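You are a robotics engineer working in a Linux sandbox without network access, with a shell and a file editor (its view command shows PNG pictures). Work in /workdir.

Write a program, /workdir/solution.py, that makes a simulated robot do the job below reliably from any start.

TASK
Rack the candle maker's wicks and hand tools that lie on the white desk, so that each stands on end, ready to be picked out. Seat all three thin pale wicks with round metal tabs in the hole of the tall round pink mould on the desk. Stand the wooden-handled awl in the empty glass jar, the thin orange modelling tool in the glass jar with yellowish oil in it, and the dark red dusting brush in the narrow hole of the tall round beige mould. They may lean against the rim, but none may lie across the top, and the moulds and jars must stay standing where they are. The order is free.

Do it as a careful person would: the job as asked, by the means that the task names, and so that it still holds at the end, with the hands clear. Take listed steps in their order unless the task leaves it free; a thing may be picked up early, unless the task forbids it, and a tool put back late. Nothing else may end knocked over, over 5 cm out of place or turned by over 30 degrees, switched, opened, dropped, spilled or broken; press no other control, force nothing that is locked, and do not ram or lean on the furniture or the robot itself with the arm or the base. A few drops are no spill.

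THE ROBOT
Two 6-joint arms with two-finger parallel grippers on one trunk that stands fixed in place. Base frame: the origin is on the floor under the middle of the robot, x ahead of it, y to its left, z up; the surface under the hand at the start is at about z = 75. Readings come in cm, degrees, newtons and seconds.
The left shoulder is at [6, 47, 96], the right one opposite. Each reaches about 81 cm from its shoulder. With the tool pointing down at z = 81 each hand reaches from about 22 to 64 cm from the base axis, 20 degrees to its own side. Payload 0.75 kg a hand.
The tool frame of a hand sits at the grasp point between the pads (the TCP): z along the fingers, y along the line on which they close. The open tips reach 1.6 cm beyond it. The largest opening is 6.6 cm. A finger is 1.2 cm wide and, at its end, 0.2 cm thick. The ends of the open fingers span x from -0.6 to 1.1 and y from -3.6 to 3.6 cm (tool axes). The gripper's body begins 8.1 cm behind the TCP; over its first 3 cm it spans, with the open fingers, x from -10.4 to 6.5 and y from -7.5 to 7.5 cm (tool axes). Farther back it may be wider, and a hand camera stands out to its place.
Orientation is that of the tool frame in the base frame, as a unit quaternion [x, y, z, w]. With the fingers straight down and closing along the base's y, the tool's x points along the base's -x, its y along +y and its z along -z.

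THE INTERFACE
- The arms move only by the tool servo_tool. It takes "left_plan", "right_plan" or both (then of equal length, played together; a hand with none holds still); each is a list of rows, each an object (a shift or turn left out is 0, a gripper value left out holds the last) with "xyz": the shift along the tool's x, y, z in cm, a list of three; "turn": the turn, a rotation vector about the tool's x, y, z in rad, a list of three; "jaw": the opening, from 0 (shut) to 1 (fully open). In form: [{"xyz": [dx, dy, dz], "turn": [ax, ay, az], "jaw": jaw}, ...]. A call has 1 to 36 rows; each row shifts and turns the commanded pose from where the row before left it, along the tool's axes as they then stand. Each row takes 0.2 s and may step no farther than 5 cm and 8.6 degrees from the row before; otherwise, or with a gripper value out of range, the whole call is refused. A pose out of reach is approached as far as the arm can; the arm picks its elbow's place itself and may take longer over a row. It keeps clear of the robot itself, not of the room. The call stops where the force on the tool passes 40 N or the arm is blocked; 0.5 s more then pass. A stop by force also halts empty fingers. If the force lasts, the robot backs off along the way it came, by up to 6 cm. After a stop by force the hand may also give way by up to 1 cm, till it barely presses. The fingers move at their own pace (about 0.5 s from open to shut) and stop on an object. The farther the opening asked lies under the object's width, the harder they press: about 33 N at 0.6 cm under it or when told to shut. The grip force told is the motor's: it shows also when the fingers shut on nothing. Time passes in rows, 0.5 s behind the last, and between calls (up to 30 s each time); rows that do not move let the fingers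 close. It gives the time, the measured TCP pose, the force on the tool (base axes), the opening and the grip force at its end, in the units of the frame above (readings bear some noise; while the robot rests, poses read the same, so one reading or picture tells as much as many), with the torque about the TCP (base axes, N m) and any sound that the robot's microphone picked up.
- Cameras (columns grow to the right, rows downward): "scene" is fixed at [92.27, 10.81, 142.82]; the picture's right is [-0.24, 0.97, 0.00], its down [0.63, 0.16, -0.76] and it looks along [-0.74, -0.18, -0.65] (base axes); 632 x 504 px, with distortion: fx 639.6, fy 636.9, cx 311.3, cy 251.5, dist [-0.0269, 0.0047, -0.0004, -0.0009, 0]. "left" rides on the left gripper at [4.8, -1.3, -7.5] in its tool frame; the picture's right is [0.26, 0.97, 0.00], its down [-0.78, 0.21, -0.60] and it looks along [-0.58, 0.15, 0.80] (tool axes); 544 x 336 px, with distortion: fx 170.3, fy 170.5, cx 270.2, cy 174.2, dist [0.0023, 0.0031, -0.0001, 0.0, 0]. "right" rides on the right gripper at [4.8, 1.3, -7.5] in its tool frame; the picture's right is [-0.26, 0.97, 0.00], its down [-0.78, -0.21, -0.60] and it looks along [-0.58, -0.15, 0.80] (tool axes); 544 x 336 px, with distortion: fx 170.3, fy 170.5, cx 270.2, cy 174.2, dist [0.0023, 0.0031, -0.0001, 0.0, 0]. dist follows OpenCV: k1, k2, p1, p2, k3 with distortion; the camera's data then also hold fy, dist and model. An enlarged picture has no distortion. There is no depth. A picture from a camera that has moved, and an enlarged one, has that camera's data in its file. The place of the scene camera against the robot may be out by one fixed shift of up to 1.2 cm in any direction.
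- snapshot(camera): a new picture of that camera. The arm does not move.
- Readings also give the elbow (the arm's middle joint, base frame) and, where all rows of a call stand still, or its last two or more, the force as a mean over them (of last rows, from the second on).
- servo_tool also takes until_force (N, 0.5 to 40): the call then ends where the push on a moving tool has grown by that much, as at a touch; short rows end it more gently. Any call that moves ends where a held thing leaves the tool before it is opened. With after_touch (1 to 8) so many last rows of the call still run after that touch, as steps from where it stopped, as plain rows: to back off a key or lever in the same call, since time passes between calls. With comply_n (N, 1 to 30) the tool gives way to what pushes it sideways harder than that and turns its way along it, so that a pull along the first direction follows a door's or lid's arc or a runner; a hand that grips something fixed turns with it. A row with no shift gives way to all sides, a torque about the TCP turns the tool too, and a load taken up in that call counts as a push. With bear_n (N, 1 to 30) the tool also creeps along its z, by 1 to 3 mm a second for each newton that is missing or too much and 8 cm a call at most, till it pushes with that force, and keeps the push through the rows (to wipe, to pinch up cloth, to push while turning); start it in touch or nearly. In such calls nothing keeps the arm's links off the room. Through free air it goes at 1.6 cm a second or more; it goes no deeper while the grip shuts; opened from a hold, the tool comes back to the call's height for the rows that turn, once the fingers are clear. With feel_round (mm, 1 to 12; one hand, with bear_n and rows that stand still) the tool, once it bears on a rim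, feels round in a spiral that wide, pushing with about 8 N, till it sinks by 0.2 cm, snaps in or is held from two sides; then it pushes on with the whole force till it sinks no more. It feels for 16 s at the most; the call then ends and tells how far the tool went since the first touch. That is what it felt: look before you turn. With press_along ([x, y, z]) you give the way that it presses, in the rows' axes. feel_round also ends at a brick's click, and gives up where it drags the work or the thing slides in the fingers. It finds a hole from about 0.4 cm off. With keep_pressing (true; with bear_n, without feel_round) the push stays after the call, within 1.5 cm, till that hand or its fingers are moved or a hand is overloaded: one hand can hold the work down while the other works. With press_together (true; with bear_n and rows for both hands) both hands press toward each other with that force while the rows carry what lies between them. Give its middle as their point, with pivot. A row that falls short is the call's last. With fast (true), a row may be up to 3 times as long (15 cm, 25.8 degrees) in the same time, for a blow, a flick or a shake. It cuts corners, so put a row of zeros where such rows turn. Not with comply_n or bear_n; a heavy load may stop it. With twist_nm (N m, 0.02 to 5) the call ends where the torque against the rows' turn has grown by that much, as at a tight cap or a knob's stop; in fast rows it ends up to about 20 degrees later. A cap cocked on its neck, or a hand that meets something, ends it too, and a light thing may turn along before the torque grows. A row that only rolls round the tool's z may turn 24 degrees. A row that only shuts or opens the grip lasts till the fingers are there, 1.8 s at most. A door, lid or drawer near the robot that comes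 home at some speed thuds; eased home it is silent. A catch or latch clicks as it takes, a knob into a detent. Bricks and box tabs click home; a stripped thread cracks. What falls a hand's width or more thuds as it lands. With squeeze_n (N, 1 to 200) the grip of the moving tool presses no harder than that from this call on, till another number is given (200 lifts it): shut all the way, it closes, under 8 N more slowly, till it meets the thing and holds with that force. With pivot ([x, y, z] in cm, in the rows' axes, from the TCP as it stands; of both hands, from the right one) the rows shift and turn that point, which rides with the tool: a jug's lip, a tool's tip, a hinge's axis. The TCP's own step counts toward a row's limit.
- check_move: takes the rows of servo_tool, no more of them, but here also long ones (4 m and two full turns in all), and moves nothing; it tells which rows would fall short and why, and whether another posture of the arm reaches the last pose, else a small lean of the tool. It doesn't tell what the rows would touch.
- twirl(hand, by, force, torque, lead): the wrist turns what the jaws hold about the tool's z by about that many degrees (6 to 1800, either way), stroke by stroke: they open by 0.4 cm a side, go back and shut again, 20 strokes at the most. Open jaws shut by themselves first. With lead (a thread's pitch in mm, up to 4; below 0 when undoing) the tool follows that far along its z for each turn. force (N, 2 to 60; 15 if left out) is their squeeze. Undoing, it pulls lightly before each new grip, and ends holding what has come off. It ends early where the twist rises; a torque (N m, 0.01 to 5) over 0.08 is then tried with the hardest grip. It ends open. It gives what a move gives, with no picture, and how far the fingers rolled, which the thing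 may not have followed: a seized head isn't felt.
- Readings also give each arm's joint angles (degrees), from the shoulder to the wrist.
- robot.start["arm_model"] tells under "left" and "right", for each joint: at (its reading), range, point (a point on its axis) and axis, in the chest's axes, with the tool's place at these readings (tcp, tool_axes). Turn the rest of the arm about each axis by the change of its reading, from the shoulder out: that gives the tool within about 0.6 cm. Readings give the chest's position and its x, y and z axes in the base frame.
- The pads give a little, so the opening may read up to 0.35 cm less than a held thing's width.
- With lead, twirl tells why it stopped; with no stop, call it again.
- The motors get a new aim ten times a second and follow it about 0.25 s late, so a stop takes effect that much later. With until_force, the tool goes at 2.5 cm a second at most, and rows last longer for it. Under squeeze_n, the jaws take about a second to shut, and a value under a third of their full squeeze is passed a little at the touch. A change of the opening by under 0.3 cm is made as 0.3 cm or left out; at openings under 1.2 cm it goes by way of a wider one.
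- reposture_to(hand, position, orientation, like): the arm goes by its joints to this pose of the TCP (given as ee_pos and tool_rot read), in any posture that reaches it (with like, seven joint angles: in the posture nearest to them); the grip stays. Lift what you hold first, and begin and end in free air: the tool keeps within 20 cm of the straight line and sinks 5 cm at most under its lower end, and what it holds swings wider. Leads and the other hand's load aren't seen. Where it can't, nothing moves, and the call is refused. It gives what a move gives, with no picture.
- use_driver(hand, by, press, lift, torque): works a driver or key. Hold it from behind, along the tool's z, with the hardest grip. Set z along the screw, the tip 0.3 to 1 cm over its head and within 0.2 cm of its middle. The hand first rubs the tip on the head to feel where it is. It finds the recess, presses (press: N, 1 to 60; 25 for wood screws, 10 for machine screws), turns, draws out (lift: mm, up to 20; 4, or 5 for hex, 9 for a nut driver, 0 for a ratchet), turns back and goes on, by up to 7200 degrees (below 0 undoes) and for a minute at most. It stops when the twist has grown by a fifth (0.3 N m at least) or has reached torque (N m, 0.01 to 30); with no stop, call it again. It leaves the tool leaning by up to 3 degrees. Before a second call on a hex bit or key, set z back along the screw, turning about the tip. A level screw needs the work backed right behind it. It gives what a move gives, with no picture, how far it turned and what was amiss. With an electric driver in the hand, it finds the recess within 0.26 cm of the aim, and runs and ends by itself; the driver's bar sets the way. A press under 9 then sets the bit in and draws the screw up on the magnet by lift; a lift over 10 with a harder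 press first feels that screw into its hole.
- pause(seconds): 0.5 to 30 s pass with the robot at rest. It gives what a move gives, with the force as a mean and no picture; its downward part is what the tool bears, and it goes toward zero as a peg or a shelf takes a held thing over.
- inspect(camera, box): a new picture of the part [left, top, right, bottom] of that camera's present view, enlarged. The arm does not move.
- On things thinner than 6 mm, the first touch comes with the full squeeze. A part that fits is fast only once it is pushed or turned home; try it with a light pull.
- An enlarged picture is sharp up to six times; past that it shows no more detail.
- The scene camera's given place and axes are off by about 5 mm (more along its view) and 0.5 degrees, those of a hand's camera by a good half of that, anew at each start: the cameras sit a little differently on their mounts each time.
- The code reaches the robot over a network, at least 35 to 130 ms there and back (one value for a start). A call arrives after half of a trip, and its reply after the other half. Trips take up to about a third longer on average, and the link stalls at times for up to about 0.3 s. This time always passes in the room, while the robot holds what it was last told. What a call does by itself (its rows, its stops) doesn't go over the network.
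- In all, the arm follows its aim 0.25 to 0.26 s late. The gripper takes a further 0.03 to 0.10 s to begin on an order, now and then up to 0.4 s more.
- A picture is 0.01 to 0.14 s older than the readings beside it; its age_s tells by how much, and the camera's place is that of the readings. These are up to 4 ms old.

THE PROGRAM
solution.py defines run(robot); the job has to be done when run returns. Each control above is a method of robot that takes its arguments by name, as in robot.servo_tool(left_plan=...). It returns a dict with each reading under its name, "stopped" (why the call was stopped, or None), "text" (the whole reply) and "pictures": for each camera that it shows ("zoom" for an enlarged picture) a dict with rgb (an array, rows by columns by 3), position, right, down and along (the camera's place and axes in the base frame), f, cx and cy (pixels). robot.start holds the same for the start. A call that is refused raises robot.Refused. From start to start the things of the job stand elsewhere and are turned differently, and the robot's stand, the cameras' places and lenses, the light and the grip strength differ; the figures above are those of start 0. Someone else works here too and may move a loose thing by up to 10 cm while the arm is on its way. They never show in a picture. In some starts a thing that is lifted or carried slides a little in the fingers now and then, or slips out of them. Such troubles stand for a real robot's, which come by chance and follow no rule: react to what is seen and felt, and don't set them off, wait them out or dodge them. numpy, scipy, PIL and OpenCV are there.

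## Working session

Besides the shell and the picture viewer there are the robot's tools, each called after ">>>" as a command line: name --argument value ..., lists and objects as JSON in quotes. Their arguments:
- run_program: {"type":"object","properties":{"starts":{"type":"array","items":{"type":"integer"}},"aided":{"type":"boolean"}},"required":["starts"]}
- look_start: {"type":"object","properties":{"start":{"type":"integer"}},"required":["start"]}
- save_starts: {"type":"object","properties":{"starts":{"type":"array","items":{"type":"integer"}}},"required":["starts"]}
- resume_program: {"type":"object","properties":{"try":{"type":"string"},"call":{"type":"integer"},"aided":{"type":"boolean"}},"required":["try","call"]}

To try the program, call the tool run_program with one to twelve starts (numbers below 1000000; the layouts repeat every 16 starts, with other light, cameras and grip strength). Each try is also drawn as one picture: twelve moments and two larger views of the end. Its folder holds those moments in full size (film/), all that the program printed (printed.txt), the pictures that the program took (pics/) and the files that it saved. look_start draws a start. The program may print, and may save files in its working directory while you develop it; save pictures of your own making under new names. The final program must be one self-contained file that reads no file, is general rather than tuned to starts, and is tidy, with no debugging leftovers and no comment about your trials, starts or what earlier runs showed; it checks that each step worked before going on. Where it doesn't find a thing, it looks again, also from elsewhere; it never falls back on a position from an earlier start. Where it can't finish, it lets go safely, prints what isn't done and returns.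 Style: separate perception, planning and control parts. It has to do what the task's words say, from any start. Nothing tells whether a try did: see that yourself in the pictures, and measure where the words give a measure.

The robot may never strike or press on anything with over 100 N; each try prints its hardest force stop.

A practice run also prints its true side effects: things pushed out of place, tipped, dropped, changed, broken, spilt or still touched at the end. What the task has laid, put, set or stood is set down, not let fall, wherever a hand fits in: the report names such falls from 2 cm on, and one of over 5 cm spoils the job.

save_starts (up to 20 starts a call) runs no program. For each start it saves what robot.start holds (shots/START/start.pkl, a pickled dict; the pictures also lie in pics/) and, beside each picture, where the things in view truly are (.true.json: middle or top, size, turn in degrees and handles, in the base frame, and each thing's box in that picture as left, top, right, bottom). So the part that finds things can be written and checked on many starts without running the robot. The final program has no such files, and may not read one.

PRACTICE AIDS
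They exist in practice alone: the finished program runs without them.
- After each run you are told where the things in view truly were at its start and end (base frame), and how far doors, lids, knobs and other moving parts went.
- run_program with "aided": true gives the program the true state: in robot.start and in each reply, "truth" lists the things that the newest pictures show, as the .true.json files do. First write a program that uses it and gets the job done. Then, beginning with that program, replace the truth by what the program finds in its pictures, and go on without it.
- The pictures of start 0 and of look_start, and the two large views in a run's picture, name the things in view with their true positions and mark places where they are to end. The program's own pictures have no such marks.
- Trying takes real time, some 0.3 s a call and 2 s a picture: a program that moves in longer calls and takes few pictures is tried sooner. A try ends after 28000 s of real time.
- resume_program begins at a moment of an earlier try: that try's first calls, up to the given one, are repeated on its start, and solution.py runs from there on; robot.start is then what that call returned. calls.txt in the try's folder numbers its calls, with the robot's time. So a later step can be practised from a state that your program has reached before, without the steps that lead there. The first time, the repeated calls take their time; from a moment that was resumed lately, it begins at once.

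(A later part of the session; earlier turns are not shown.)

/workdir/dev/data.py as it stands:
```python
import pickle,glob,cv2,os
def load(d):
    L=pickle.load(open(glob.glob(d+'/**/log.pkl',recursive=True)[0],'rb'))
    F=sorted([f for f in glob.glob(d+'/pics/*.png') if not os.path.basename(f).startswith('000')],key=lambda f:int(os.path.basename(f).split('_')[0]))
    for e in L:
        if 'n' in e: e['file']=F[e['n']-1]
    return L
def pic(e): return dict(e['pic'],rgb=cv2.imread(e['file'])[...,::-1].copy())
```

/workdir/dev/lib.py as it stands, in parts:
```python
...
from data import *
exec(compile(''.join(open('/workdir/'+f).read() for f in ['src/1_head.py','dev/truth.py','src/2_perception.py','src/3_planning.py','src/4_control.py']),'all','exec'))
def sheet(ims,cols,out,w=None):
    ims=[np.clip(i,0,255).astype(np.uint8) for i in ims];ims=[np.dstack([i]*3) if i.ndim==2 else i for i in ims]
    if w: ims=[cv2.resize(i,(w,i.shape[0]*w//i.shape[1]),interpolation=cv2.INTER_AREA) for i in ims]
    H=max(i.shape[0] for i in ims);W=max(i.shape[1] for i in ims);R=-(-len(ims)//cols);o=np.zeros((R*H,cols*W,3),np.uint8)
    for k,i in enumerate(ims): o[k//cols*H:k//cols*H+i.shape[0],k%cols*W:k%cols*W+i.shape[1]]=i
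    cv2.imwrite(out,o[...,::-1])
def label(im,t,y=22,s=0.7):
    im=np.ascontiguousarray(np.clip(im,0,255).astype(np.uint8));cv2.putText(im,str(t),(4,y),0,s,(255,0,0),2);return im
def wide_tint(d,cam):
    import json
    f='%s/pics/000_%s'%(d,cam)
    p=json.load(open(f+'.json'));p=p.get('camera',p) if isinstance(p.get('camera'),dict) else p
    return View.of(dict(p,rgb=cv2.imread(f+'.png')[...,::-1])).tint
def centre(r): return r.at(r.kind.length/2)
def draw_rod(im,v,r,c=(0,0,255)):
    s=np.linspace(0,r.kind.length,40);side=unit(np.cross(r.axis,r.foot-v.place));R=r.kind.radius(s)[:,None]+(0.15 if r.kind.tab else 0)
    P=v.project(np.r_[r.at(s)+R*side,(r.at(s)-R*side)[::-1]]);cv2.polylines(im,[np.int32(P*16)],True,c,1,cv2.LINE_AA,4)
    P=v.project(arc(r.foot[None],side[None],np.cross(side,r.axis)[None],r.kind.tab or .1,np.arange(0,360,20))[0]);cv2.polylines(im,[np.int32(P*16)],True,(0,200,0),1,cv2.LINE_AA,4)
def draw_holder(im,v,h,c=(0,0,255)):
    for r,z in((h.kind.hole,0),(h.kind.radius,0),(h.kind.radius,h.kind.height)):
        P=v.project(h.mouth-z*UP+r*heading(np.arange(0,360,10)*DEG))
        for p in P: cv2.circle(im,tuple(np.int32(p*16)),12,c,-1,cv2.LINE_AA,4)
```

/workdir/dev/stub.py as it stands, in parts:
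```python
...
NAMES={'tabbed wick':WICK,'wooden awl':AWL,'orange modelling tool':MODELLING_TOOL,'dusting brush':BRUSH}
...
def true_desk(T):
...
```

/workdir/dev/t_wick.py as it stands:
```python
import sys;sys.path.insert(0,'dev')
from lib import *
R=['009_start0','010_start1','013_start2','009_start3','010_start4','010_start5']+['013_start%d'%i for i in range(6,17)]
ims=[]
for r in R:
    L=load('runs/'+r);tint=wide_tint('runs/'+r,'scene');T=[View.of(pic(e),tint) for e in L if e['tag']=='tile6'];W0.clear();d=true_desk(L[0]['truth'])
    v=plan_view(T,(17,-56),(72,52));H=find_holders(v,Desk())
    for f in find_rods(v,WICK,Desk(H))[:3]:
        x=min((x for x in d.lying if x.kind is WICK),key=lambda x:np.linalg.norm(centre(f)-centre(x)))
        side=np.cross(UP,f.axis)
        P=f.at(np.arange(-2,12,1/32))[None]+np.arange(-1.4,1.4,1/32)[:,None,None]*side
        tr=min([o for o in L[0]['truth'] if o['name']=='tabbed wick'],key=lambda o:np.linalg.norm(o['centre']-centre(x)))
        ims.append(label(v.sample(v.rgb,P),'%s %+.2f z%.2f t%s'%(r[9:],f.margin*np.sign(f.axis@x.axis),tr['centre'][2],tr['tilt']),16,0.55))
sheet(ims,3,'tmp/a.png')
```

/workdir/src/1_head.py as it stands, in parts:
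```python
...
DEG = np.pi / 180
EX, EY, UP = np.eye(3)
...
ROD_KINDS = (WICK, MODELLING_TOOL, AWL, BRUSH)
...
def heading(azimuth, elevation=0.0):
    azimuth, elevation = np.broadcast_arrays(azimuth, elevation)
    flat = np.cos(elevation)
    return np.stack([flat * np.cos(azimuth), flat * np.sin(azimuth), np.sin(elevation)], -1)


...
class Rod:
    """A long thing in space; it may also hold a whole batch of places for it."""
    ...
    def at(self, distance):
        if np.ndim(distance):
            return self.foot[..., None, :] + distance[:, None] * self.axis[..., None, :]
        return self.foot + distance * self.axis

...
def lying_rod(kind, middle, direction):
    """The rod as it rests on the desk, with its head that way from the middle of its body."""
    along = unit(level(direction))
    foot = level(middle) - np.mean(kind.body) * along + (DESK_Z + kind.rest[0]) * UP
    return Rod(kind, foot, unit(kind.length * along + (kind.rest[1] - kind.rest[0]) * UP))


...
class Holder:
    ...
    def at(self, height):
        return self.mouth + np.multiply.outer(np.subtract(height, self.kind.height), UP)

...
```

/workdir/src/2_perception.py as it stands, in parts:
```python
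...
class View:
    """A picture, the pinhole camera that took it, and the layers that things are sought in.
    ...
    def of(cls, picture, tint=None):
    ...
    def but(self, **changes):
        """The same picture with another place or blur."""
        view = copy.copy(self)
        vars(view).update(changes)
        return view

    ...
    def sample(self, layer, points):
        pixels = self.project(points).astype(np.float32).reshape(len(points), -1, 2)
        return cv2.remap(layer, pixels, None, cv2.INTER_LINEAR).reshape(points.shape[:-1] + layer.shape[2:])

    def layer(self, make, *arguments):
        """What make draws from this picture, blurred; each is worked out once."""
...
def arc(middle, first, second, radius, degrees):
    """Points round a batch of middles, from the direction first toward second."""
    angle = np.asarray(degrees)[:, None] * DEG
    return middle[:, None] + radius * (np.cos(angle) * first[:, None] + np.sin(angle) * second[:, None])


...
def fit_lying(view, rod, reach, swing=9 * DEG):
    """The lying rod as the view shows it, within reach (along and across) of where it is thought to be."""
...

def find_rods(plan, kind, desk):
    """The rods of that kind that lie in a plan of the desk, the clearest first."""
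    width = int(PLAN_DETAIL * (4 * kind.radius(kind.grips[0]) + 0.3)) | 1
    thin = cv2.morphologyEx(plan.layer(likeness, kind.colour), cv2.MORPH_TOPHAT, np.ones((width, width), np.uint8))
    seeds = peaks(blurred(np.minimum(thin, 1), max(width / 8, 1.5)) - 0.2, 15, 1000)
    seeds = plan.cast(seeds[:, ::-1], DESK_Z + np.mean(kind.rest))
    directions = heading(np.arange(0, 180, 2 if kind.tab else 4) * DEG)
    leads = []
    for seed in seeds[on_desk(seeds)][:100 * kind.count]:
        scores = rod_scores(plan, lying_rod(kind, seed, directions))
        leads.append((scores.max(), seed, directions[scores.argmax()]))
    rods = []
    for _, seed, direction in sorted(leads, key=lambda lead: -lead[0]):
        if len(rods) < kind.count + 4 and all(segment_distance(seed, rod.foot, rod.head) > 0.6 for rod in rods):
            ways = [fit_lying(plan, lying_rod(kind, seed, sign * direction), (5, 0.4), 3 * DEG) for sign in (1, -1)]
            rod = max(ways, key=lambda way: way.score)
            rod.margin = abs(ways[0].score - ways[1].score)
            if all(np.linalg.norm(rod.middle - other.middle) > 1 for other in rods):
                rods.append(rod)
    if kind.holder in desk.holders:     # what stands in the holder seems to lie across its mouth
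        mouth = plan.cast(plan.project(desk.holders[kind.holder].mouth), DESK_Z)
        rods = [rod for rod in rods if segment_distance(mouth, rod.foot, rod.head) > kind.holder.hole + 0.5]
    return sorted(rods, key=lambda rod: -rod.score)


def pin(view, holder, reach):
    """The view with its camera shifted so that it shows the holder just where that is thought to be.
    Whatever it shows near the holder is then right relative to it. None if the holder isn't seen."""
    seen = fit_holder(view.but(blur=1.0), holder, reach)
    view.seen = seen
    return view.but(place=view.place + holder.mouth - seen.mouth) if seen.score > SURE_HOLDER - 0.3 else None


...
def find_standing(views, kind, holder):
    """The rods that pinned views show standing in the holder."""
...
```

View /workdir/tmp/a.png

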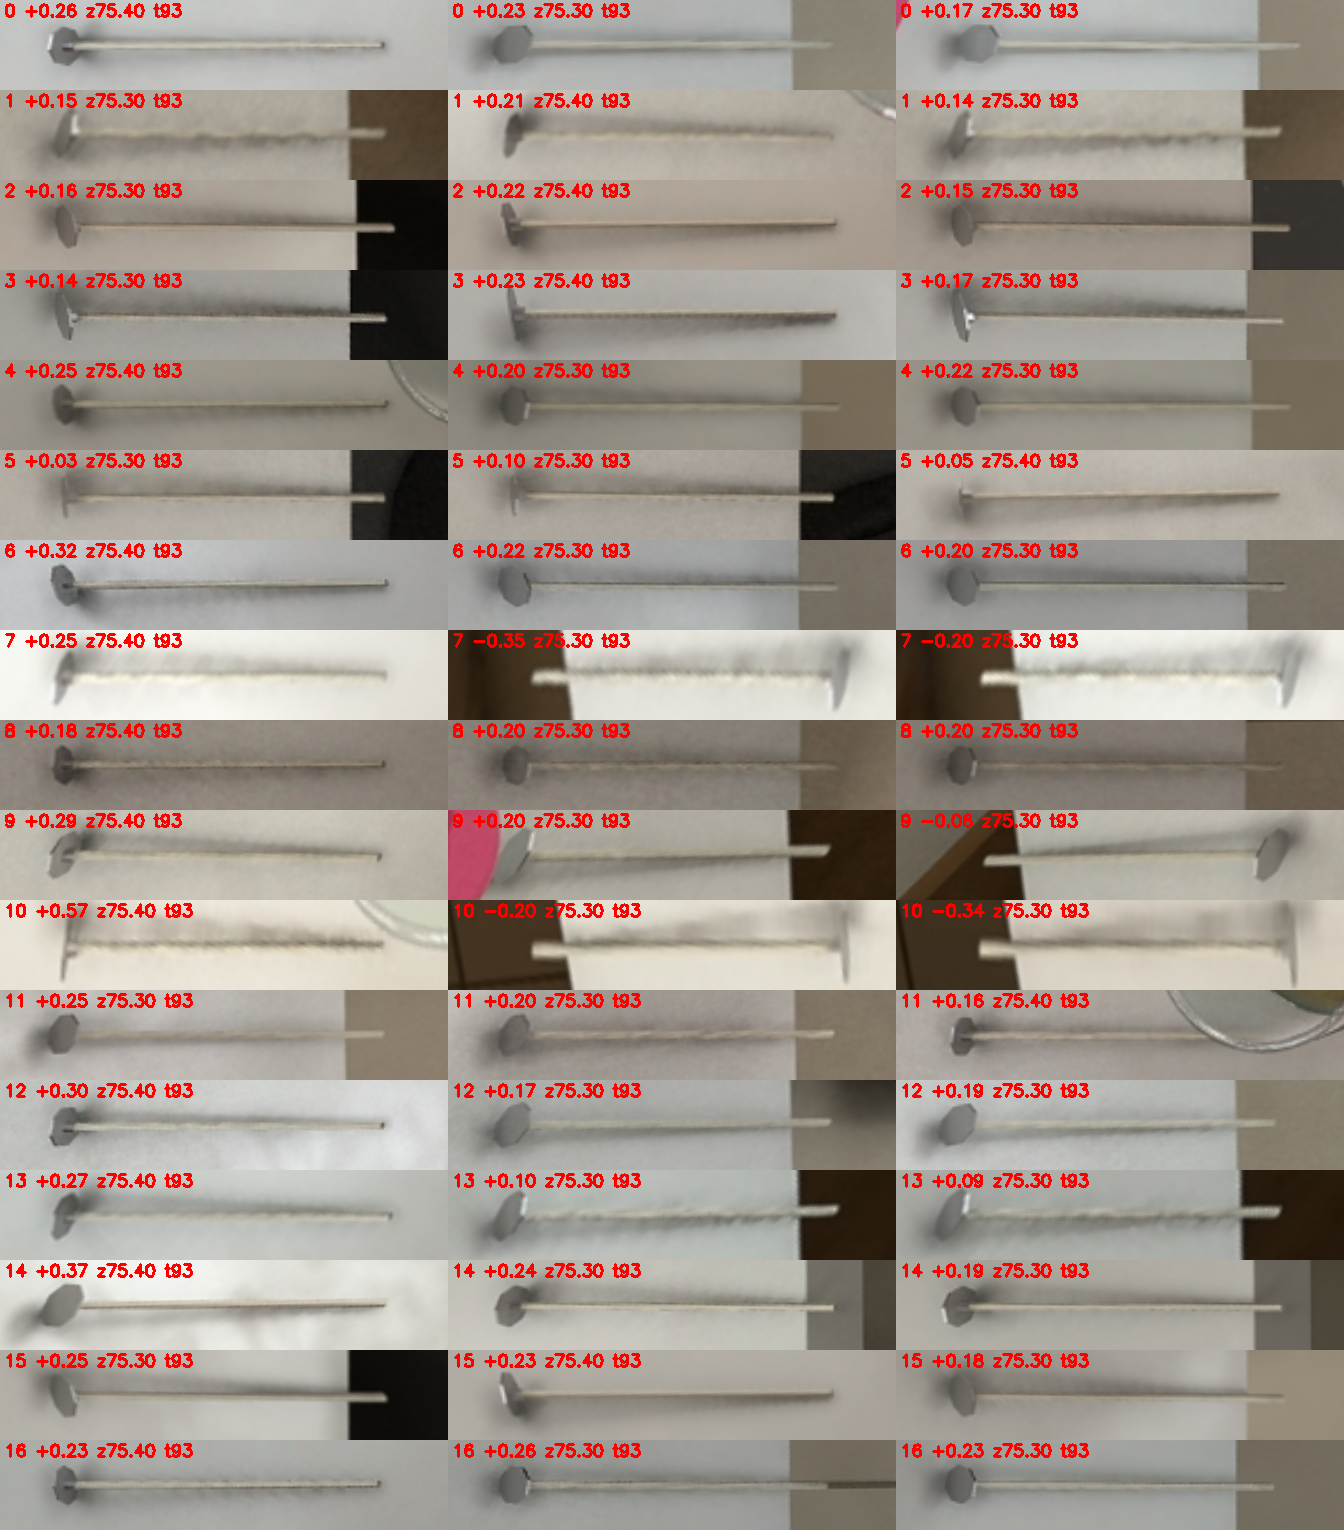

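```bash
cd /workdir && python - <<'F'
s=open('src/2_perception.py').read()
s=s.replace('''def find_rods(plan, kind, desk):''','''def tab_shade(view, rod):
    """From -1 to 1, how much darker than the desk round it the foot of a lying rod is."""
    side = np.cross(UP, rod.axis)[None]
    tab = arc(rod.foot[None], side, UP[None], 0.6 * rod.kind.tab, np.arange(0, 360, 30))
    round_it = arc(rod.foot[None], side, -rod.axis[None], 3 * rod.kind.tab, np.arange(-30, 211, 20))
    tab, round_it = (view.sample(view.layer(tones), points)[..., 0] for points in (tab, round_it))
    return np.tanh((np.percentile(round_it, 35) - tab.mean()) / 0.15)


def find_rods(plan, kind, desk):''')
s=s.replace('''            rod = max(ways, key=lambda way: way.score)
            rod.margin = abs(ways[0].score - ways[1].score)
''','''            rod = max(ways, key=lambda way: way.score + 0.5 * tab_shade(plan, way))
            rod.margin = abs(ways[0].score - ways[1].score + 0.5 * (tab_shade(plan, ways[0]) - tab_shade(plan, ways[1])))
''')
open('src/2_perception.py','w').write(s)
F
python dev/t_survey.py | cut -d'|' -f1,6
```

```text
0 |w .85(.1,.60) .72(.1,.68) .65(.4,.65)/.32 
1 |w .78(.1,.84) .75(.1,.83) .74(.2,.64)/.28 
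2 |w .93(.5,.46) .88(.4,.75) .87(.5,.65)/.29 
3 |w .95(.2,.28) .92(.3,.68) .76(.2,.70)/.28 
4 |w .83(.2,.92) .76(.3,.72) .74(.2,.71)/.32 
5 |w .83(.1,.75) .83(.1,.24) .72(.0,.48)/.36 
6 |w .95(.3,.60) .76(.2,.76) .75(.2,.72)/.27 
7 |w .67(.2,.79) .46(.3,.71) .46(.2,.68)/.32 
8 |w .78(.1,.70) .74(.1,.64) .73(.2,.77)/.27 
9 |w .89(.3,.58) .88(.1,.59) .66(.1,.10)/.45 
10 |w .85(.4,1.23) .69(.3,-.18) .50(.2,.46)/.43 
11 |w .82(.3,.80) .72(.2,.76) .70(.2,.95)/.39 
12 |w .89(.1,.89) .72(.1,1.15) .70(.1,.65)/.41 
13 |w .82(.4,.84) .76(.5,.58) .75(.6,.70)/.41 
14 |w 1.03(.1,1.10) .89(.2,.95) .84(.2,.89)/.30 
15 |w 1.00(.3,.77) .89(.2,.78) .73(.3,.74)/.29 
16 |w .86(.2,.51) .75(.2,.85) .72(.1,.78)/.32 
```

```bash
cd /workdir && sed -i 's/^ims=\[\]$/if sys.argv[1:]: R=[R[int(i)] for i in sys.argv[1:]]\nims=[]/' dev/t_wick.py && python dev/t_wick.py 3 5 7 9 10 && python dev/t_survey.py 10 && cp tmp/a.png tmp/b.png && python dev/t_wick.py 3 5 7 9 10
```

```text
10 |p .90(.0)/.04 |b .92(.6)/.60 |j .94(.4)/.47 |e .85(.7)/.47 |w .85(.4,1.23) .69(.3,-.18) .50(.2,.46)/.43 |m 1.04(.9,.02)/.47 |a 1.07(1.0,.21)/.33 |b 1.10(.9,.27)/.41 1.4
```

View /workdir/tmp/a.png

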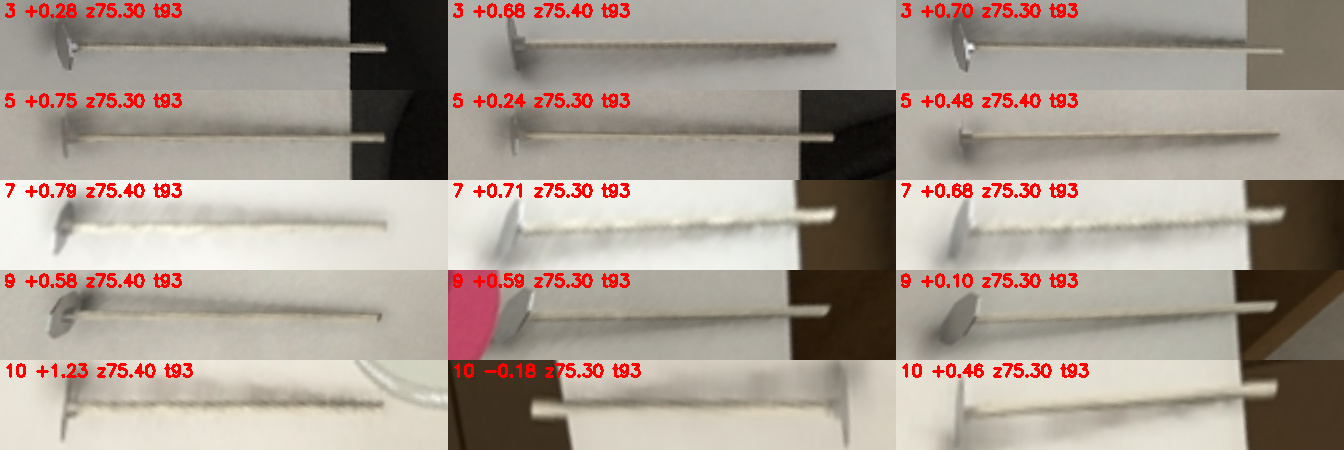

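View /workdir/tmp/b.png

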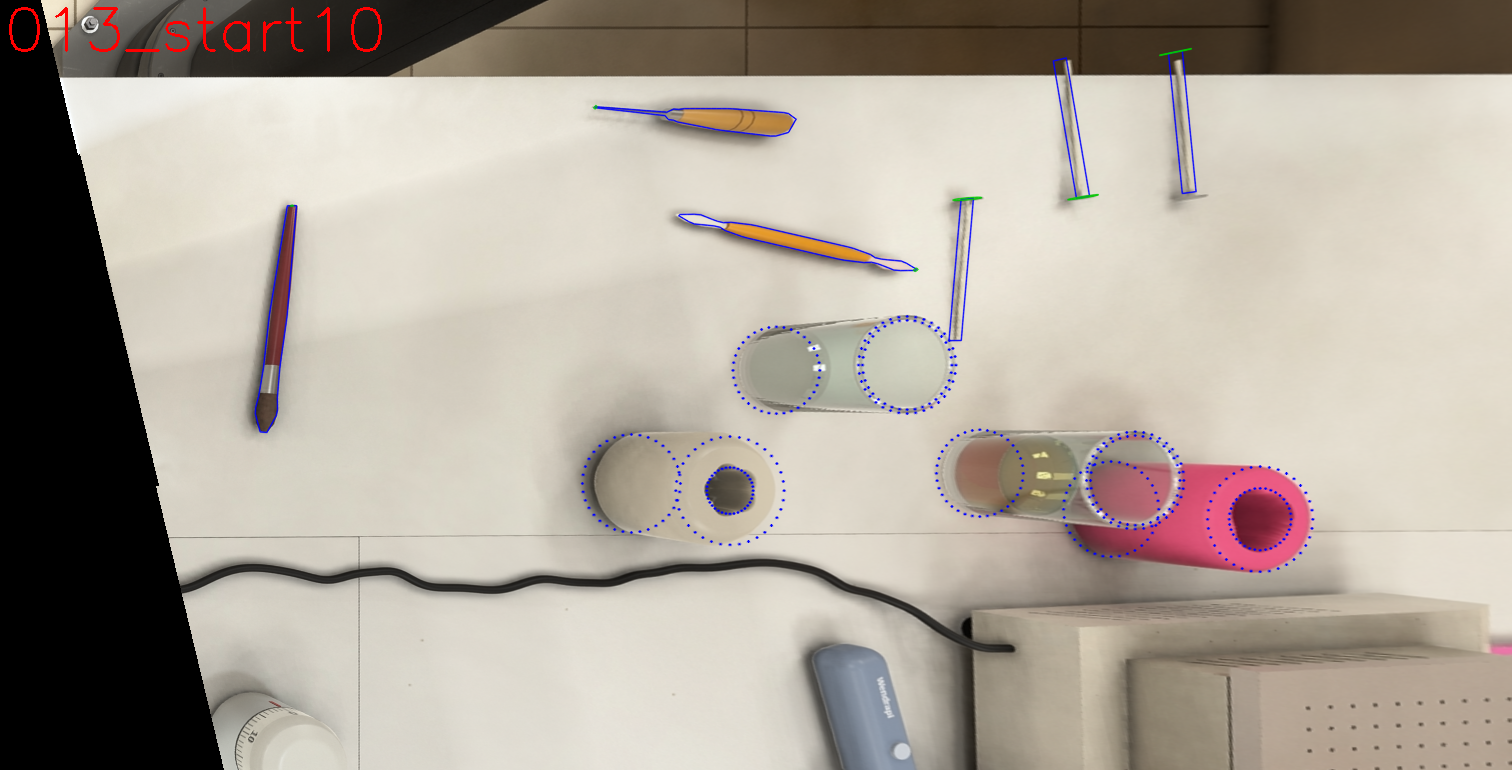

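```bash
cd /workdir && python - <<'F'
s=open('src/2_perception.py').read()
s=s.replace('''    directions = heading(np.arange(0, 180, 2 if kind.tab else 4) * DEG)
''','''    directions = heading(np.arange(0, 360, 2 if kind.tab else 4) * DEG)
''')
s=s.replace('''        leads.append((scores.max(), seed, directions[scores.argmax()]))
''','''        forth = directions[scores.argmax()]
        back = directions[np.argmax(scores + (directions @ forth < -0.9))]
        leads.append((scores.max(), seed, (forth, back)))
''')
s=s.replace('''    for _, seed, direction in sorted''','''    for _, seed, ways in sorted''')
s=s.replace('''[fit_lying(plan, lying_rod(kind, seed, sign * direction), (5, 0.4), 3 * DEG) for sign in (1, -1)]''','''[fit_lying(plan, lying_rod(kind, seed, way), (5, 0.6), 3 * DEG) for way in ways]''')
open('src/2_perception.py','w').write(s)
F
python dev/t_survey.py | cut -d'|' -f1,6-
```

```text
0 |w .85(.1,.60) .72(.1,.67) .65(.4,.65)/.35 |m 1.03(.3,.01)/.29 |a 1.10(.4,.26)/.60 |b 1.10(.3,.15)/.24 1.5
1 |w .78(.1,.83) .75(.1,.71) .74(.2,.64)/.28 |m 1.03(.4,.03)/.32 |a 1.07(.1,.27)/.62 |b 1.08(.5,.28)/.25 1.6
2 |w .93(.5,.43) .88(.4,.75) .87(.5,.65)/.32 |m .59(.8,.02)/.35 |a 1.06(.7,.25)/.24 |b .96(1.9,.08)/.35 1.5
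3 |w .95(.2,.30) .92(.3,.67) .76(.2,.81)/.26 |m 1.04(1.2,.01)/.37 |a 1.08(.4,.24)/.64 |b 1.02(1.8,.22)/.31 1.6
4 |w .83(.2,.92) .76(.2,.72) .74(.2,.71)/.31 |m 1.06(.8,.00)/.44 |a 1.06(.4,.22)/.76 |b 1.06(.7,.31)/.33 1.5
5 |w .83(.1,.77) .83(.1,.28) .72(.0,.48)/.36 |m 1.04(.2,.01)/.43 |a 1.08(.1,.22)/.75 |b 1.01(.3,.20)/.27 1.8
6 |w .95(.3,.60) .76(.2,.76) .75(.2,.73)/.36 |m 1.05(.8,.01)/.40 |a 1.08(.7,.24)/.58 |b .97(1.4,.12)/.35 1.6
7 |w .68(.3,.94) .68(.2,.91) .67(.2,.70)/.27 |m 1.04(.4,.00)/.38 |a 1.05(.5,.20)/.70 |b 1.08(.5,.28)/.28 1.6
8 |w .78(.1,.70) .74(.1,.64) .73(.2,.77)/.27 |m 1.04(.5,.01)/.44 |a 1.06(.2,.24)/.56 |b 1.10(.4,.28)/.24 1.9
9 |w .97(.1,.40) .89(.3,.58) .88(.1,.60)/.45 |m 1.08(.8,.03)/.36 |a 1.04(.5,.19)/.39 |b 1.05(1.3,.33)/.33 1.9
10 |w .87(.1,.66) .85(.2,.81) .85(.4,.68)/.43 |m 1.04(.9,.02)/.47 |a 1.07(1.0,.21)/.33 |b 1.10(.9,.27)/.41 1.6
11 |w .82(.3,.95) .72(.2,.76) .70(.2,.95)/.41 |m 1.06(.2,.00)/.30 |a 1.06(.3,.24)/.35 |b 1.07(.3,.31)/.25 1.9
12 |w .89(.1,.89) .72(.1,1.15) .70(.1,.65)/.41 |m 1.05(.2,.01)/.40 |a 1.08(.1,.27)/.52 |b 1.07(.3,.31)/.23 1.8
13 |w .82(.4,.70) .76(.5,.57) .75(.6,.71)/.41 |m 1.05(.7,.00)/.36 |a 1.09(.7,.26)/.66 |b 1.08(.9,.27)/.27 1.4
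14 |w 1.03(.1,1.10) .89(.2,.95) .84(.2,.89)/.37 |m 1.02(.4,.02)/.45 |a 1.08(.3,.22)/.44 |b 1.09(.4,.34)/.31 1.4
15 |w .99(.3,.76) .89(.2,.78) .73(.2,.74)/.29 |m 1.05(.3,.02)/.30 |a .99(.2,.19)/.60 |b 1.00(.7,.23)/.34 1.4
16 |w .86(.2,.51) .75(.2,.84) .72(.1,.77)/.28 |m 1.04(.4,.00)/.29 |a 1.09(.3,.24)/.20 |b 1.10(.6,.15)/.29 1.4
```

```bash
cd /workdir && cat > dev/t_close.py <<'F'
import sys;sys.path.insert(0,'dev')
from lib import *
K={k.name:k for k in ROD_KINDS};ims=[]
for r in sys.argv[1:]:
    L=[e for e in load('runs/'+r) if e['tag'] in('close','closez')]
    for a,b in zip(L[::2],L[1::2]):
        k=K[a['kind']];rod=Rod(k,a['foot'],a['axis']);o=k.name[:4]+' %.1f'%a['reach'];t=time.time();w=View.of(pic(a))
        for v in(w,View.of(pic(b),w.tint)):
            f=fit_lying(v.but(blur=0.7),rod,(3.5,3.5));im=label(v.rgb,len(ims));ims.append(im);draw_rod(im,v,f);d=f.at(k.grips[0])-rod.at(k.grips[0])
            o+=' | %.2f al %.2f ac %.2f ang %.1f'%(f.score,d@rod.axis,d@np.cross(UP,rod.axis),np.degrees(np.cross(rod.axis,f.axis)[2]))
        print(o,round(time.time()-t,1))
sheet(ims[:24],4,'tmp/b.png',480)
F
python dev/t_close.py 010_start1 010_start4 009_start0 009_start3 010_start5
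```

```text
wick 3.5 | 0.55 al -0.06 ac 0.08 ang -2.3 | 0.70 al -0.06 ac 0.09 ang -2.8 0.3
wick 1.2 | 0.55 al 0.54 ac 0.02 ang -2.5 | 0.69 al 0.54 ac -0.00 ang -3.0 0.3
wick 3.5 | 0.40 al -0.31 ac -0.35 ang -3.3 | 0.60 al -0.21 ac -0.35 ang -3.3 0.3
wick 1.2 | 0.50 al 0.59 ac -0.37 ang -3.2 | 0.59 al 0.19 ac -0.34 ang -3.5 0.3
wick 3.5 | 0.40 al -0.51 ac 0.03 ang -2.7 | 0.67 al -0.21 ac 0.08 ang -2.3 0.3
wick 1.2 | 0.48 al -1.06 ac 0.07 ang -2.7 | 0.55 al -1.11 ac 0.10 ang -2.8 0.3
mode 3.5 | 0.92 al -0.20 ac 0.21 ang -3.0 | 0.99 al -0.25 ac 0.18 ang -3.0 0.1
mode 1.2 | 0.96 al -0.10 ac 0.26 ang -3.0 | 0.99 al -0.15 ac 0.24 ang -3.0 0.1
awl 3.5 | 0.95 al -0.30 ac -0.27 ang -2.3 | 0.95 al -0.15 ac -0.30 ang -2.7 0.1
awl 1.2 | 0.91 al -0.35 ac -0.25 ang -1.0 | 0.91 al -0.15 ac -0.31 ang -1.7 0.1
brus 3.5 | 1.04 al 0.65 ac -0.30 ang 0.3 | 1.05 al 0.70 ac -0.28 ang 0.3 0.1
brus 1.2 | 1.02 al 0.55 ac -0.45 ang 0.7 | 1.01 al 0.60 ac -0.45 ang 0.7 0.1
wick 3.5 | 0.58 al -0.06 ac -0.49 ang -1.7 | 0.79 al -0.01 ac -0.47 ang -1.8 0.3
wick 1.2 | 0.59 al 0.44 ac -0.45 ang -2.0 | 0.75 al 0.49 ac -0.45 ang -2.0 0.3
wick 3.5 | 0.48 al 0.49 ac 0.37 ang -2.3 | 0.79 al 0.49 ac 0.39 ang -2.3 0.3
wick 1.2 | 0.56 al 0.24 ac 0.32 ang -2.8 | 0.73 al 0.44 ac 0.31 ang -2.8 0.3
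wick 3.5 | 0.42 al 0.24 ac -0.43 ang -1.7 | 0.69 al 0.29 ac -0.42 ang -2.2 0.3
wick 1.2 | 0.52 al 0.44 ac -0.34 ang -1.7 | 0.63 al 0.84 ac -0.29 ang -1.5 0.3
mode 3.5 | 0.97 al -1.45 ac -0.26 ang 1.3 | 0.99 al -1.35 ac -0.28 ang 1.3 0.1
mode 1.2 | 1.04 al -1.20 ac -0.40 ang 1.0 | 1.03 al -1.15 ac -0.44 ang 1.3 0.1
awl 3.5 | 0.61 al -3.90 ac -0.26 ang 2.7 | 0.54 al -3.30 ac -0.23 ang 2.7 0.1
awl 1.2 | 0.53 al -3.20 ac -0.08 ang 4.0 | 0.54 al -3.15 ac -0.15 ang 3.0 0.1
brus 3.5 | 0.95 al -0.40 ac 0.37 ang 2.0 | 0.95 al -0.35 ac 0.38 ang 2.3 0.1
brus 1.2 | 1.03 al -0.35 ac 0.47 ang 2.0 | 1.01 al -0.30 ac 0.46 ang 2.3 0.1
wick 3.5 | 0.53 al 0.39 ac 0.23 ang 3.7 | 0.72 al 0.44 ac 0.27 ang 3.7 0.3
wick 1.2 | 0.54 al 0.89 ac 0.15 ang 3.3 | 0.65 al -0.46 ac 0.11 ang 3.3 0.3
wick 3.5 | 0.46 al -0.51 ac -0.41 ang 1.8 | 0.67 al -0.21 ac -0.40 ang 1.8 0.3
wick 1.2 | 0.58 al 0.24 ac -0.30 ang 1.7 | 0.67 al 0.29 ac -0.30 ang 1.8 0.3
wick 3.5 | 0.43 al -0.61 ac 0.20 ang 3.5 | 0.63 al -0.21 ac 0.24 ang 3.5 0.3
wick 1.2 | 0.48 al 0.59 ac 0.14 ang 3.3 | 0.63 al -0.86 ac 0.09 ang 3.5 0.3
mode 3.5 | 0.87 al -0.70 ac 0.02 ang 1.7 | 0.88 al -1.20 ac -0.01 ang 1.7 0.1
mode 1.2 | 0.88 al -0.45 ac -0.18 ang 1.3 | 0.88 al -2.30 ac -0.22 ang 2.7 0.1
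wick 3.5 | 0.60 al 0.39 ac -0.13 ang 2.8 | 0.77 al 0.44 ac -0.10 ang 2.8 0.3
wick 1.2 | 0.61 al 0.09 ac -0.17 ang 3.0 | 0.73 al 0.44 ac -0.11 ang 2.8 0.3
wick 3.5 | 0.51 al -0.36 ac -0.42 ang 1.3 | 0.68 al -0.36 ac -0.39 ang 1.3 0.3
wick 1.2 | 0.52 al 0.59 ac -0.25 ang 1.5 | 0.65 al 0.39 ac -0.28 ang 1.2 0.3
wick 3.5 | 0.46 al -0.01 ac -0.10 ang 2.8 | 0.64 al -0.81 ac -0.11 ang 2.8 0.3
wick 1.2 | 0.55 al -0.91 ac -0.21 ang 3.0 | 0.66 al -0.86 ac -0.18 ang 3.0 0.3
mode 3.5 | 0.86 al -0.75 ac 0.46 ang 1.3 | 0.84 al -0.90 ac 0.46 ang 1.3 0.1
mode 1.2 | 0.88 al -0.55 ac 0.20 ang 1.3 | 0.80 al -3.55 ac 0.08 ang 3.0 0.1
awl 3.5 | 0.94 al -0.40 ac 0.23 ang 1.3 | 0.99 al -0.45 ac 0.23 ang 1.3 0.1
awl 1.2 | 0.92 al -0.00 ac 0.20 ang 1.3 | 0.95 al -0.30 ac 0.12 ang 1.0 0.1
wick 3.5 | 0.42 al -0.31 ac 0.32 ang 1.8 | 0.61 al -0.71 ac 0.36 ang 2.2 0.3
wick 1.2 | 0.52 al -1.06 ac 0.15 ang 2.5 | 0.62 al -1.01 ac 0.18 ang 2.2 0.3
wick 3.5 | 0.45 al -0.16 ac -0.72 ang 0.8 | 0.67 al -0.11 ac -0.69 ang 0.7 0.3
wick 1.2 | 0.52 al 0.44 ac -0.45 ang 1.0 | 0.66 al 0.14 ac -0.46 ang 0.7 0.3
wick 3.5 | 0.43 al -0.41 ac 0.38 ang 2.3 | 0.63 al -0.16 ac 0.43 ang 2.2 0.3
wick 1.2 | 0.48 al 0.19 ac 0.18 ang 2.2 | 0.61 al 0.29 ac 0.20 ang 2.2 0.3
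wick 3.5 | 0.40 al -1.36 ac 0.34 ang 2.5 | 0.60 al 0.09 ac 0.42 ang 2.2 0.3
wick 1.2 | 0.47 al 0.39 ac 0.21 ang 2.3 | 0.62 al -1.16 ac 0.20 ang 2.3 0.3
wick 3.5 | 0.44 al -0.86 ac 0.37 ang 2.5 | 0.64 al -0.01 ac 0.43 ang 2.2 0.3
wick 3.5 | 0.43 al -0.91 ac 0.33 ang 2.3 | 0.64 al -0.86 ac 0.38 ang 2.2 0.3
wick 1.2 | 0.47 al -1.21 ac 0.19 ang 2.5 | 0.62 al -0.91 ac 0.24 ang 2.3 0.3
wick 3.5 | 0.42 al -1.06 ac 0.34 ang 2.5 | 0.60 al 0.24 ac 0.42 ang 2.2 0.3
wick 1.2 | 0.49 al -1.16 ac 0.20 ang 2.3 | 0.62 al -1.06 ac 0.24 ang 2.3 0.3
wick 3.5 | 0.44 al -0.06 ac 0.37 ang 2.3 | 0.63 al -0.01 ac 0.42 ang 2.2 0.3
wick 3.5 | 0.42 al -0.06 ac 0.36 ang 2.2 | 0.61 al -0.01 ac 0.40 ang 2.0 0.3
wick 1.2 | 0.48 al 0.39 ac 0.26 ang 2.5 | 0.63 al -0.91 ac 0.24 ang 2.3 0.3
```

View /workdir/tmp/b.png

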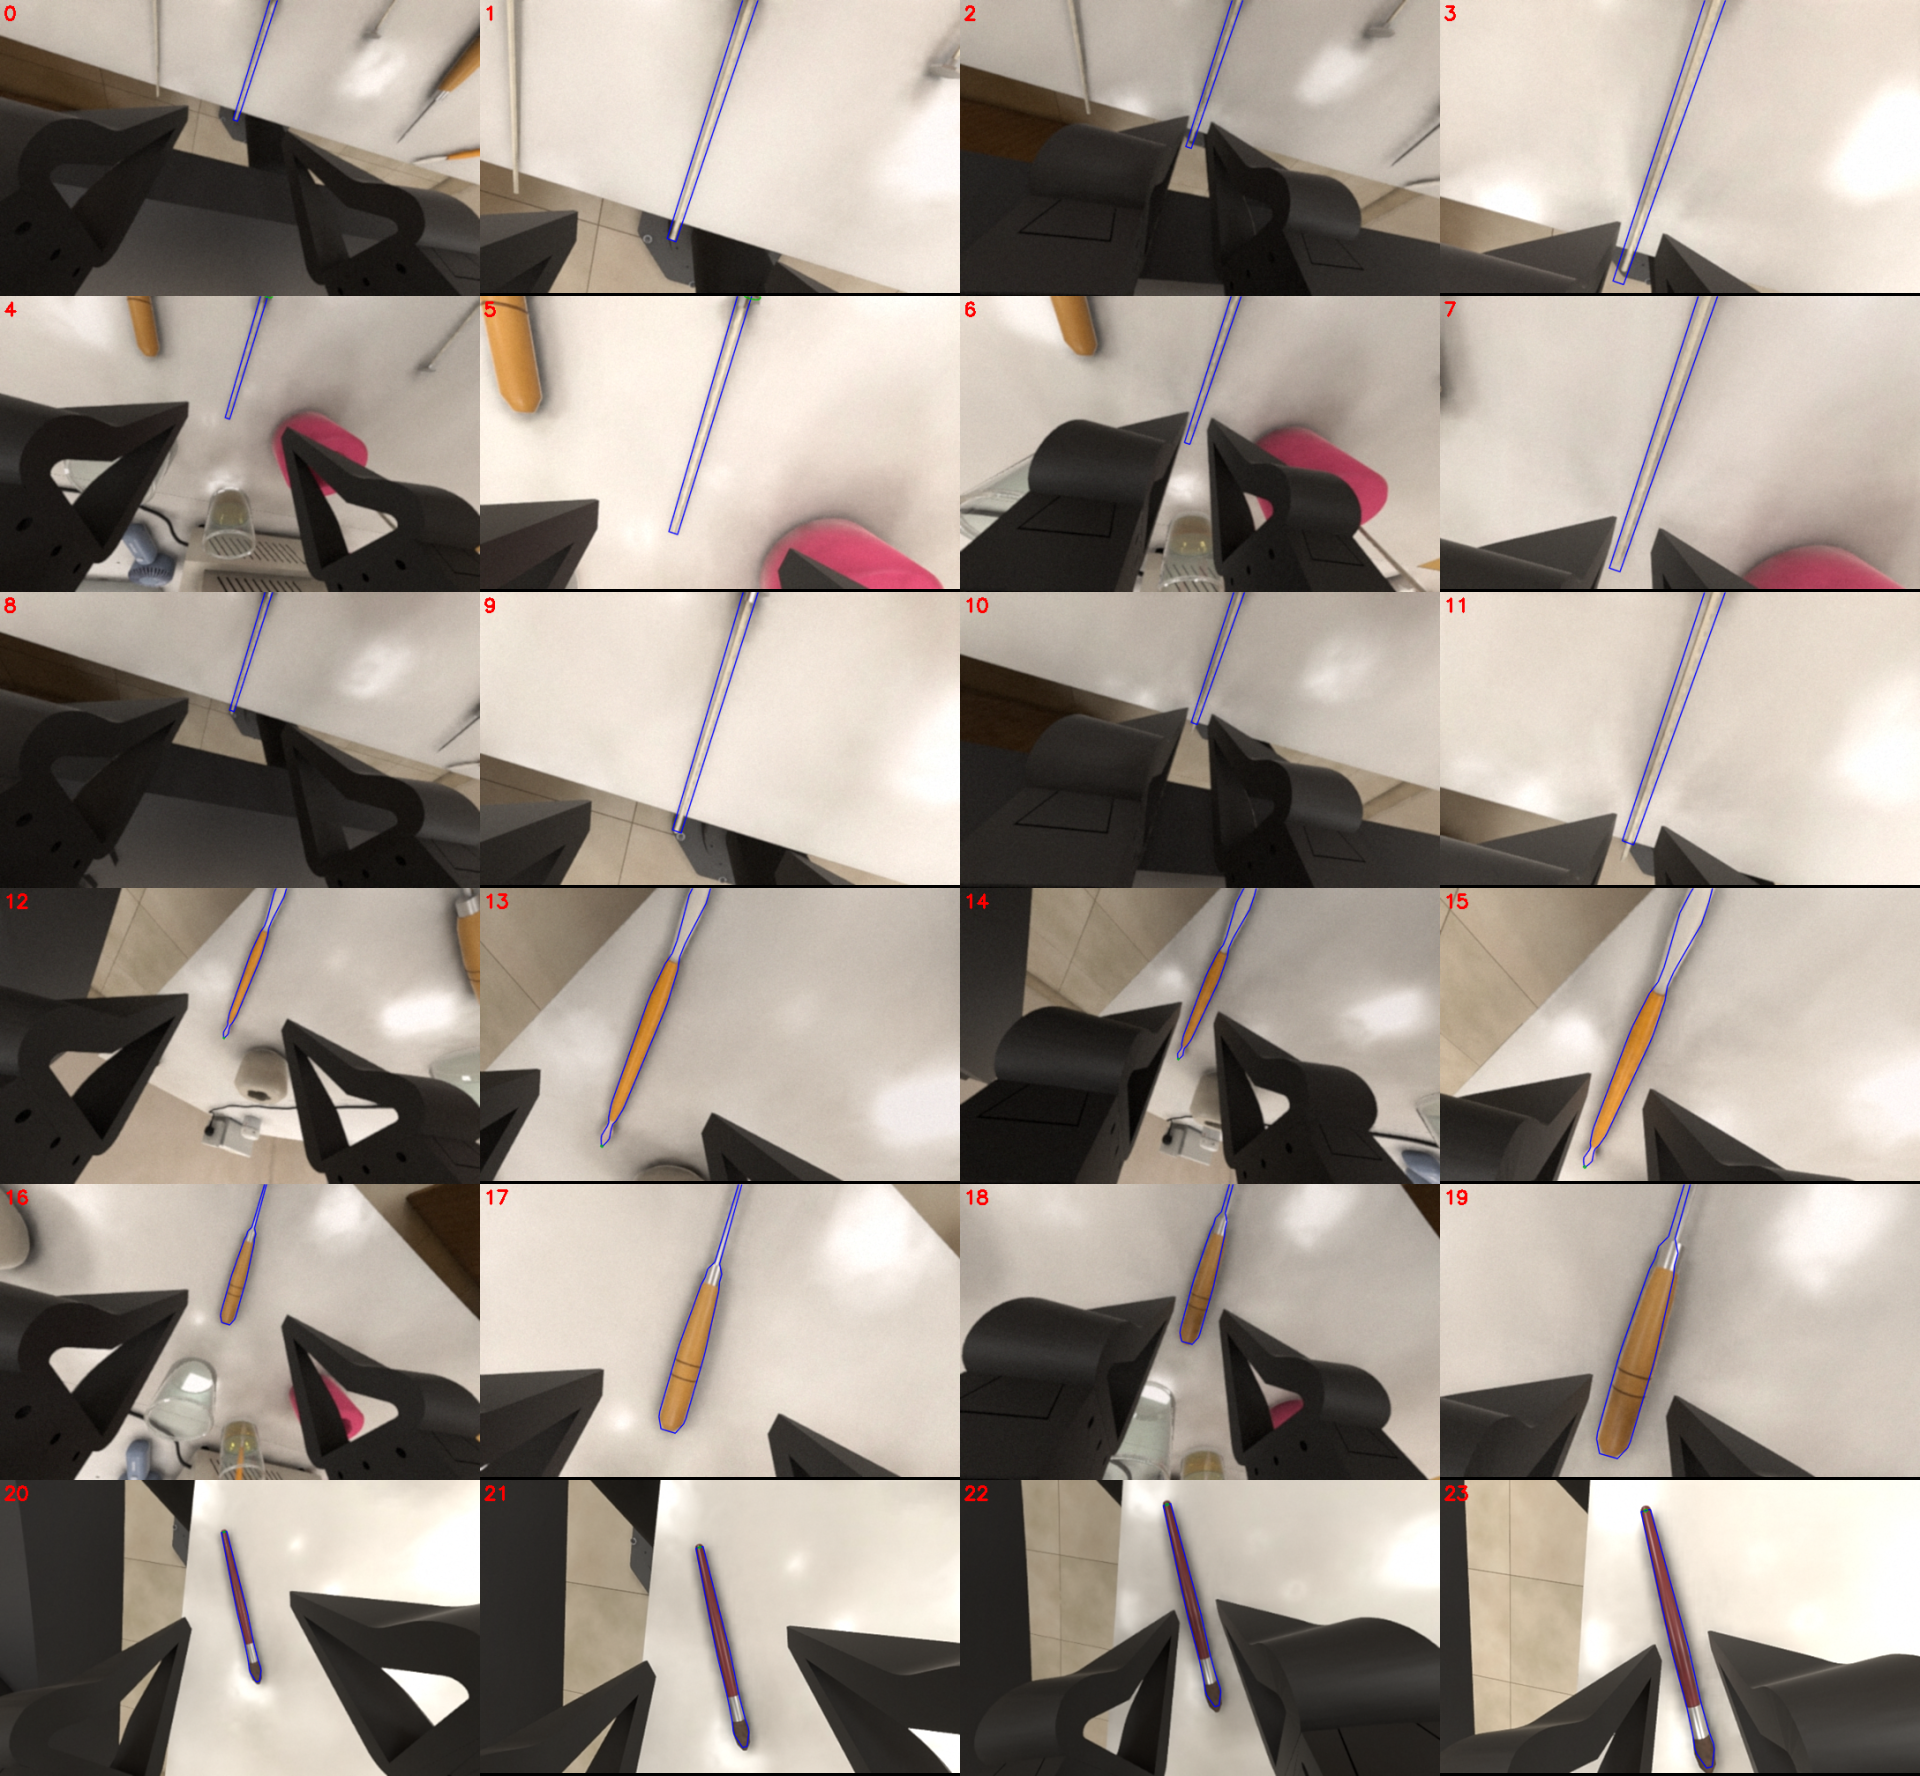

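```bash
cd /workdir && cat > dev/t_check.py <<'F'
import sys;sys.path.insert(0,'dev')
from lib import *
K={k.name:k for k in ROD_KINDS};ims=[]
for r in sys.argv[1:]:
    L=[e for e in load('runs/'+r) if e['tag']=='check'];tint={c:wide_tint('runs/'+r,c) for c in('scene','left','right')}
    for a,b in zip(L[::2],L[1::2]):
        k=K[a['kind']];h=true_desk(a['truth']).holders[k.holder];o=k.name[:4];t=time.time();V=[]
        tr=[x for x in a['truth'] if NAMES.get(x['name']) is k and x['centre'][2]>77]
        for e in(a,b):
            v=View.of(pic(e),tint[e['cam']]);p=pin(v,h,3.5);o+=' |h%.2f'%(v.seen.score)
            if p: V.append(p)
        F=find_standing(V,k,h)
        for p in V:
            im=label(p.rgb,len(ims));ims.append(im);draw_holder(im,p,h)
            for f in F: draw_rod(im,p,f)
        print(o,len(tr),len(F),*['%s e%.1f'%(f.score,min([9]+[np.linalg.norm(x['centre']-centre(f)) for x in tr])) for f in F],round(time.time()-t,1))
sheet(ims[:24],4,'tmp/b.png',480)
F
python dev/t_check.py 010_start1 010_start4 009_start0 009_start3 010_start5
```

```text
wick |h0.87 |h0.87 1 3 [0.91 0.82] e0.1 [0.36 0.44] e0.3 [0.55 0.24] e0.4 0.8
wick |h0.89 |h0.81 2 3 [0.8  0.65] e0.6 [0.85 0.43] e0.2 [0.62 0.28] e0.9 0.7
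wick |h0.89 |h0.86 3 3 [0.94 0.89] e0.5 [0.8  0.75] e0.2 [0.75 0.76] e0.3 0.7
mode |h0.68 |h0.67 1 1 [0.85 0.88] e0.4 0.4
awl |h0.60 |h0.59 1 1 [0.84 0.77] e1.1 0.4
brus |h0.76 |h0.85 1 1 [0.83 0.91] e0.6 0.5
wick |h0.97 |h0.86 1 3 [0.99 0.79] e0.2 [0.86 0.28] e0.4 [0.88 0.01] e1.4 0.8
wick |h0.95 |h0.87 2 3 [0.95 0.8 ] e0.1 [0.87 0.7 ] e0.2 [0.57 0.5 ] e0.3 0.7
wick |h0.94 |h0.85 3 3 [0.96 0.83] e0.4 [0.9  0.64] e0.1 [0.53 0.75] e0.5 0.7
mode |h0.78 |h0.66 1 1 [0.73 0.75] e0.2 0.4
awl |h0.81 |h0.63 1 1 [0.86 0.11] e3.9 0.4
brus |h0.83 |h0.90 1 1 [0.87 0.85] e0.4 0.4
wick |h0.96 |h0.91 1 3 [0.85 0.62] e0.4 [0.96 0.28] e0.3 [0.88 0.03] e1.4 0.7
wick |h0.98 |h0.63 2 3 [0.85 0.64] e0.1 [0.49 0.6 ] e0.4 [0.53 0.28] e0.3 0.7
wick |h0.98 |h0.91 3 3 [0.93 0.7 ] e0.2 [0.78 0.64] e0.2 [0.68 0.5 ] e0.3 0.7
mode |h0.98 |h0.47 0 0 0.4
wick |h0.96 |h0.86 1 3 [0.78 0.68] e1.2 [0.92 0.18] e0.7 [0.8 0. ] e0.5 0.7
wick |h0.96 |h0.88 2 3 [0.7  0.79] e0.2 [0.77 0.7 ] e0.2 [0.66 0.43] e0.2 0.7
wick |h0.95 |h0.88 3 3 [0.74 0.96] e0.3 [0.72 0.8 ] e0.2 [0.53 0.85] e0.2 0.7
mode |h0.82 |h0.68 1 1 [0.11 0.86] e0.2 0.4
awl |h0.88 |h0.71 0 0 0.5
wick |h0.98 |h0.84 1 3 [0.88 0.73] e0.1 [0.56 0.28] e0.3 [0.4  0.32] e0.2 0.6
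wick |h0.98 |h0.83 2 3 [0.78 0.73] e0.4 [0.75 0.43] e0.4 [0.   0.85] e1.5 0.6
```

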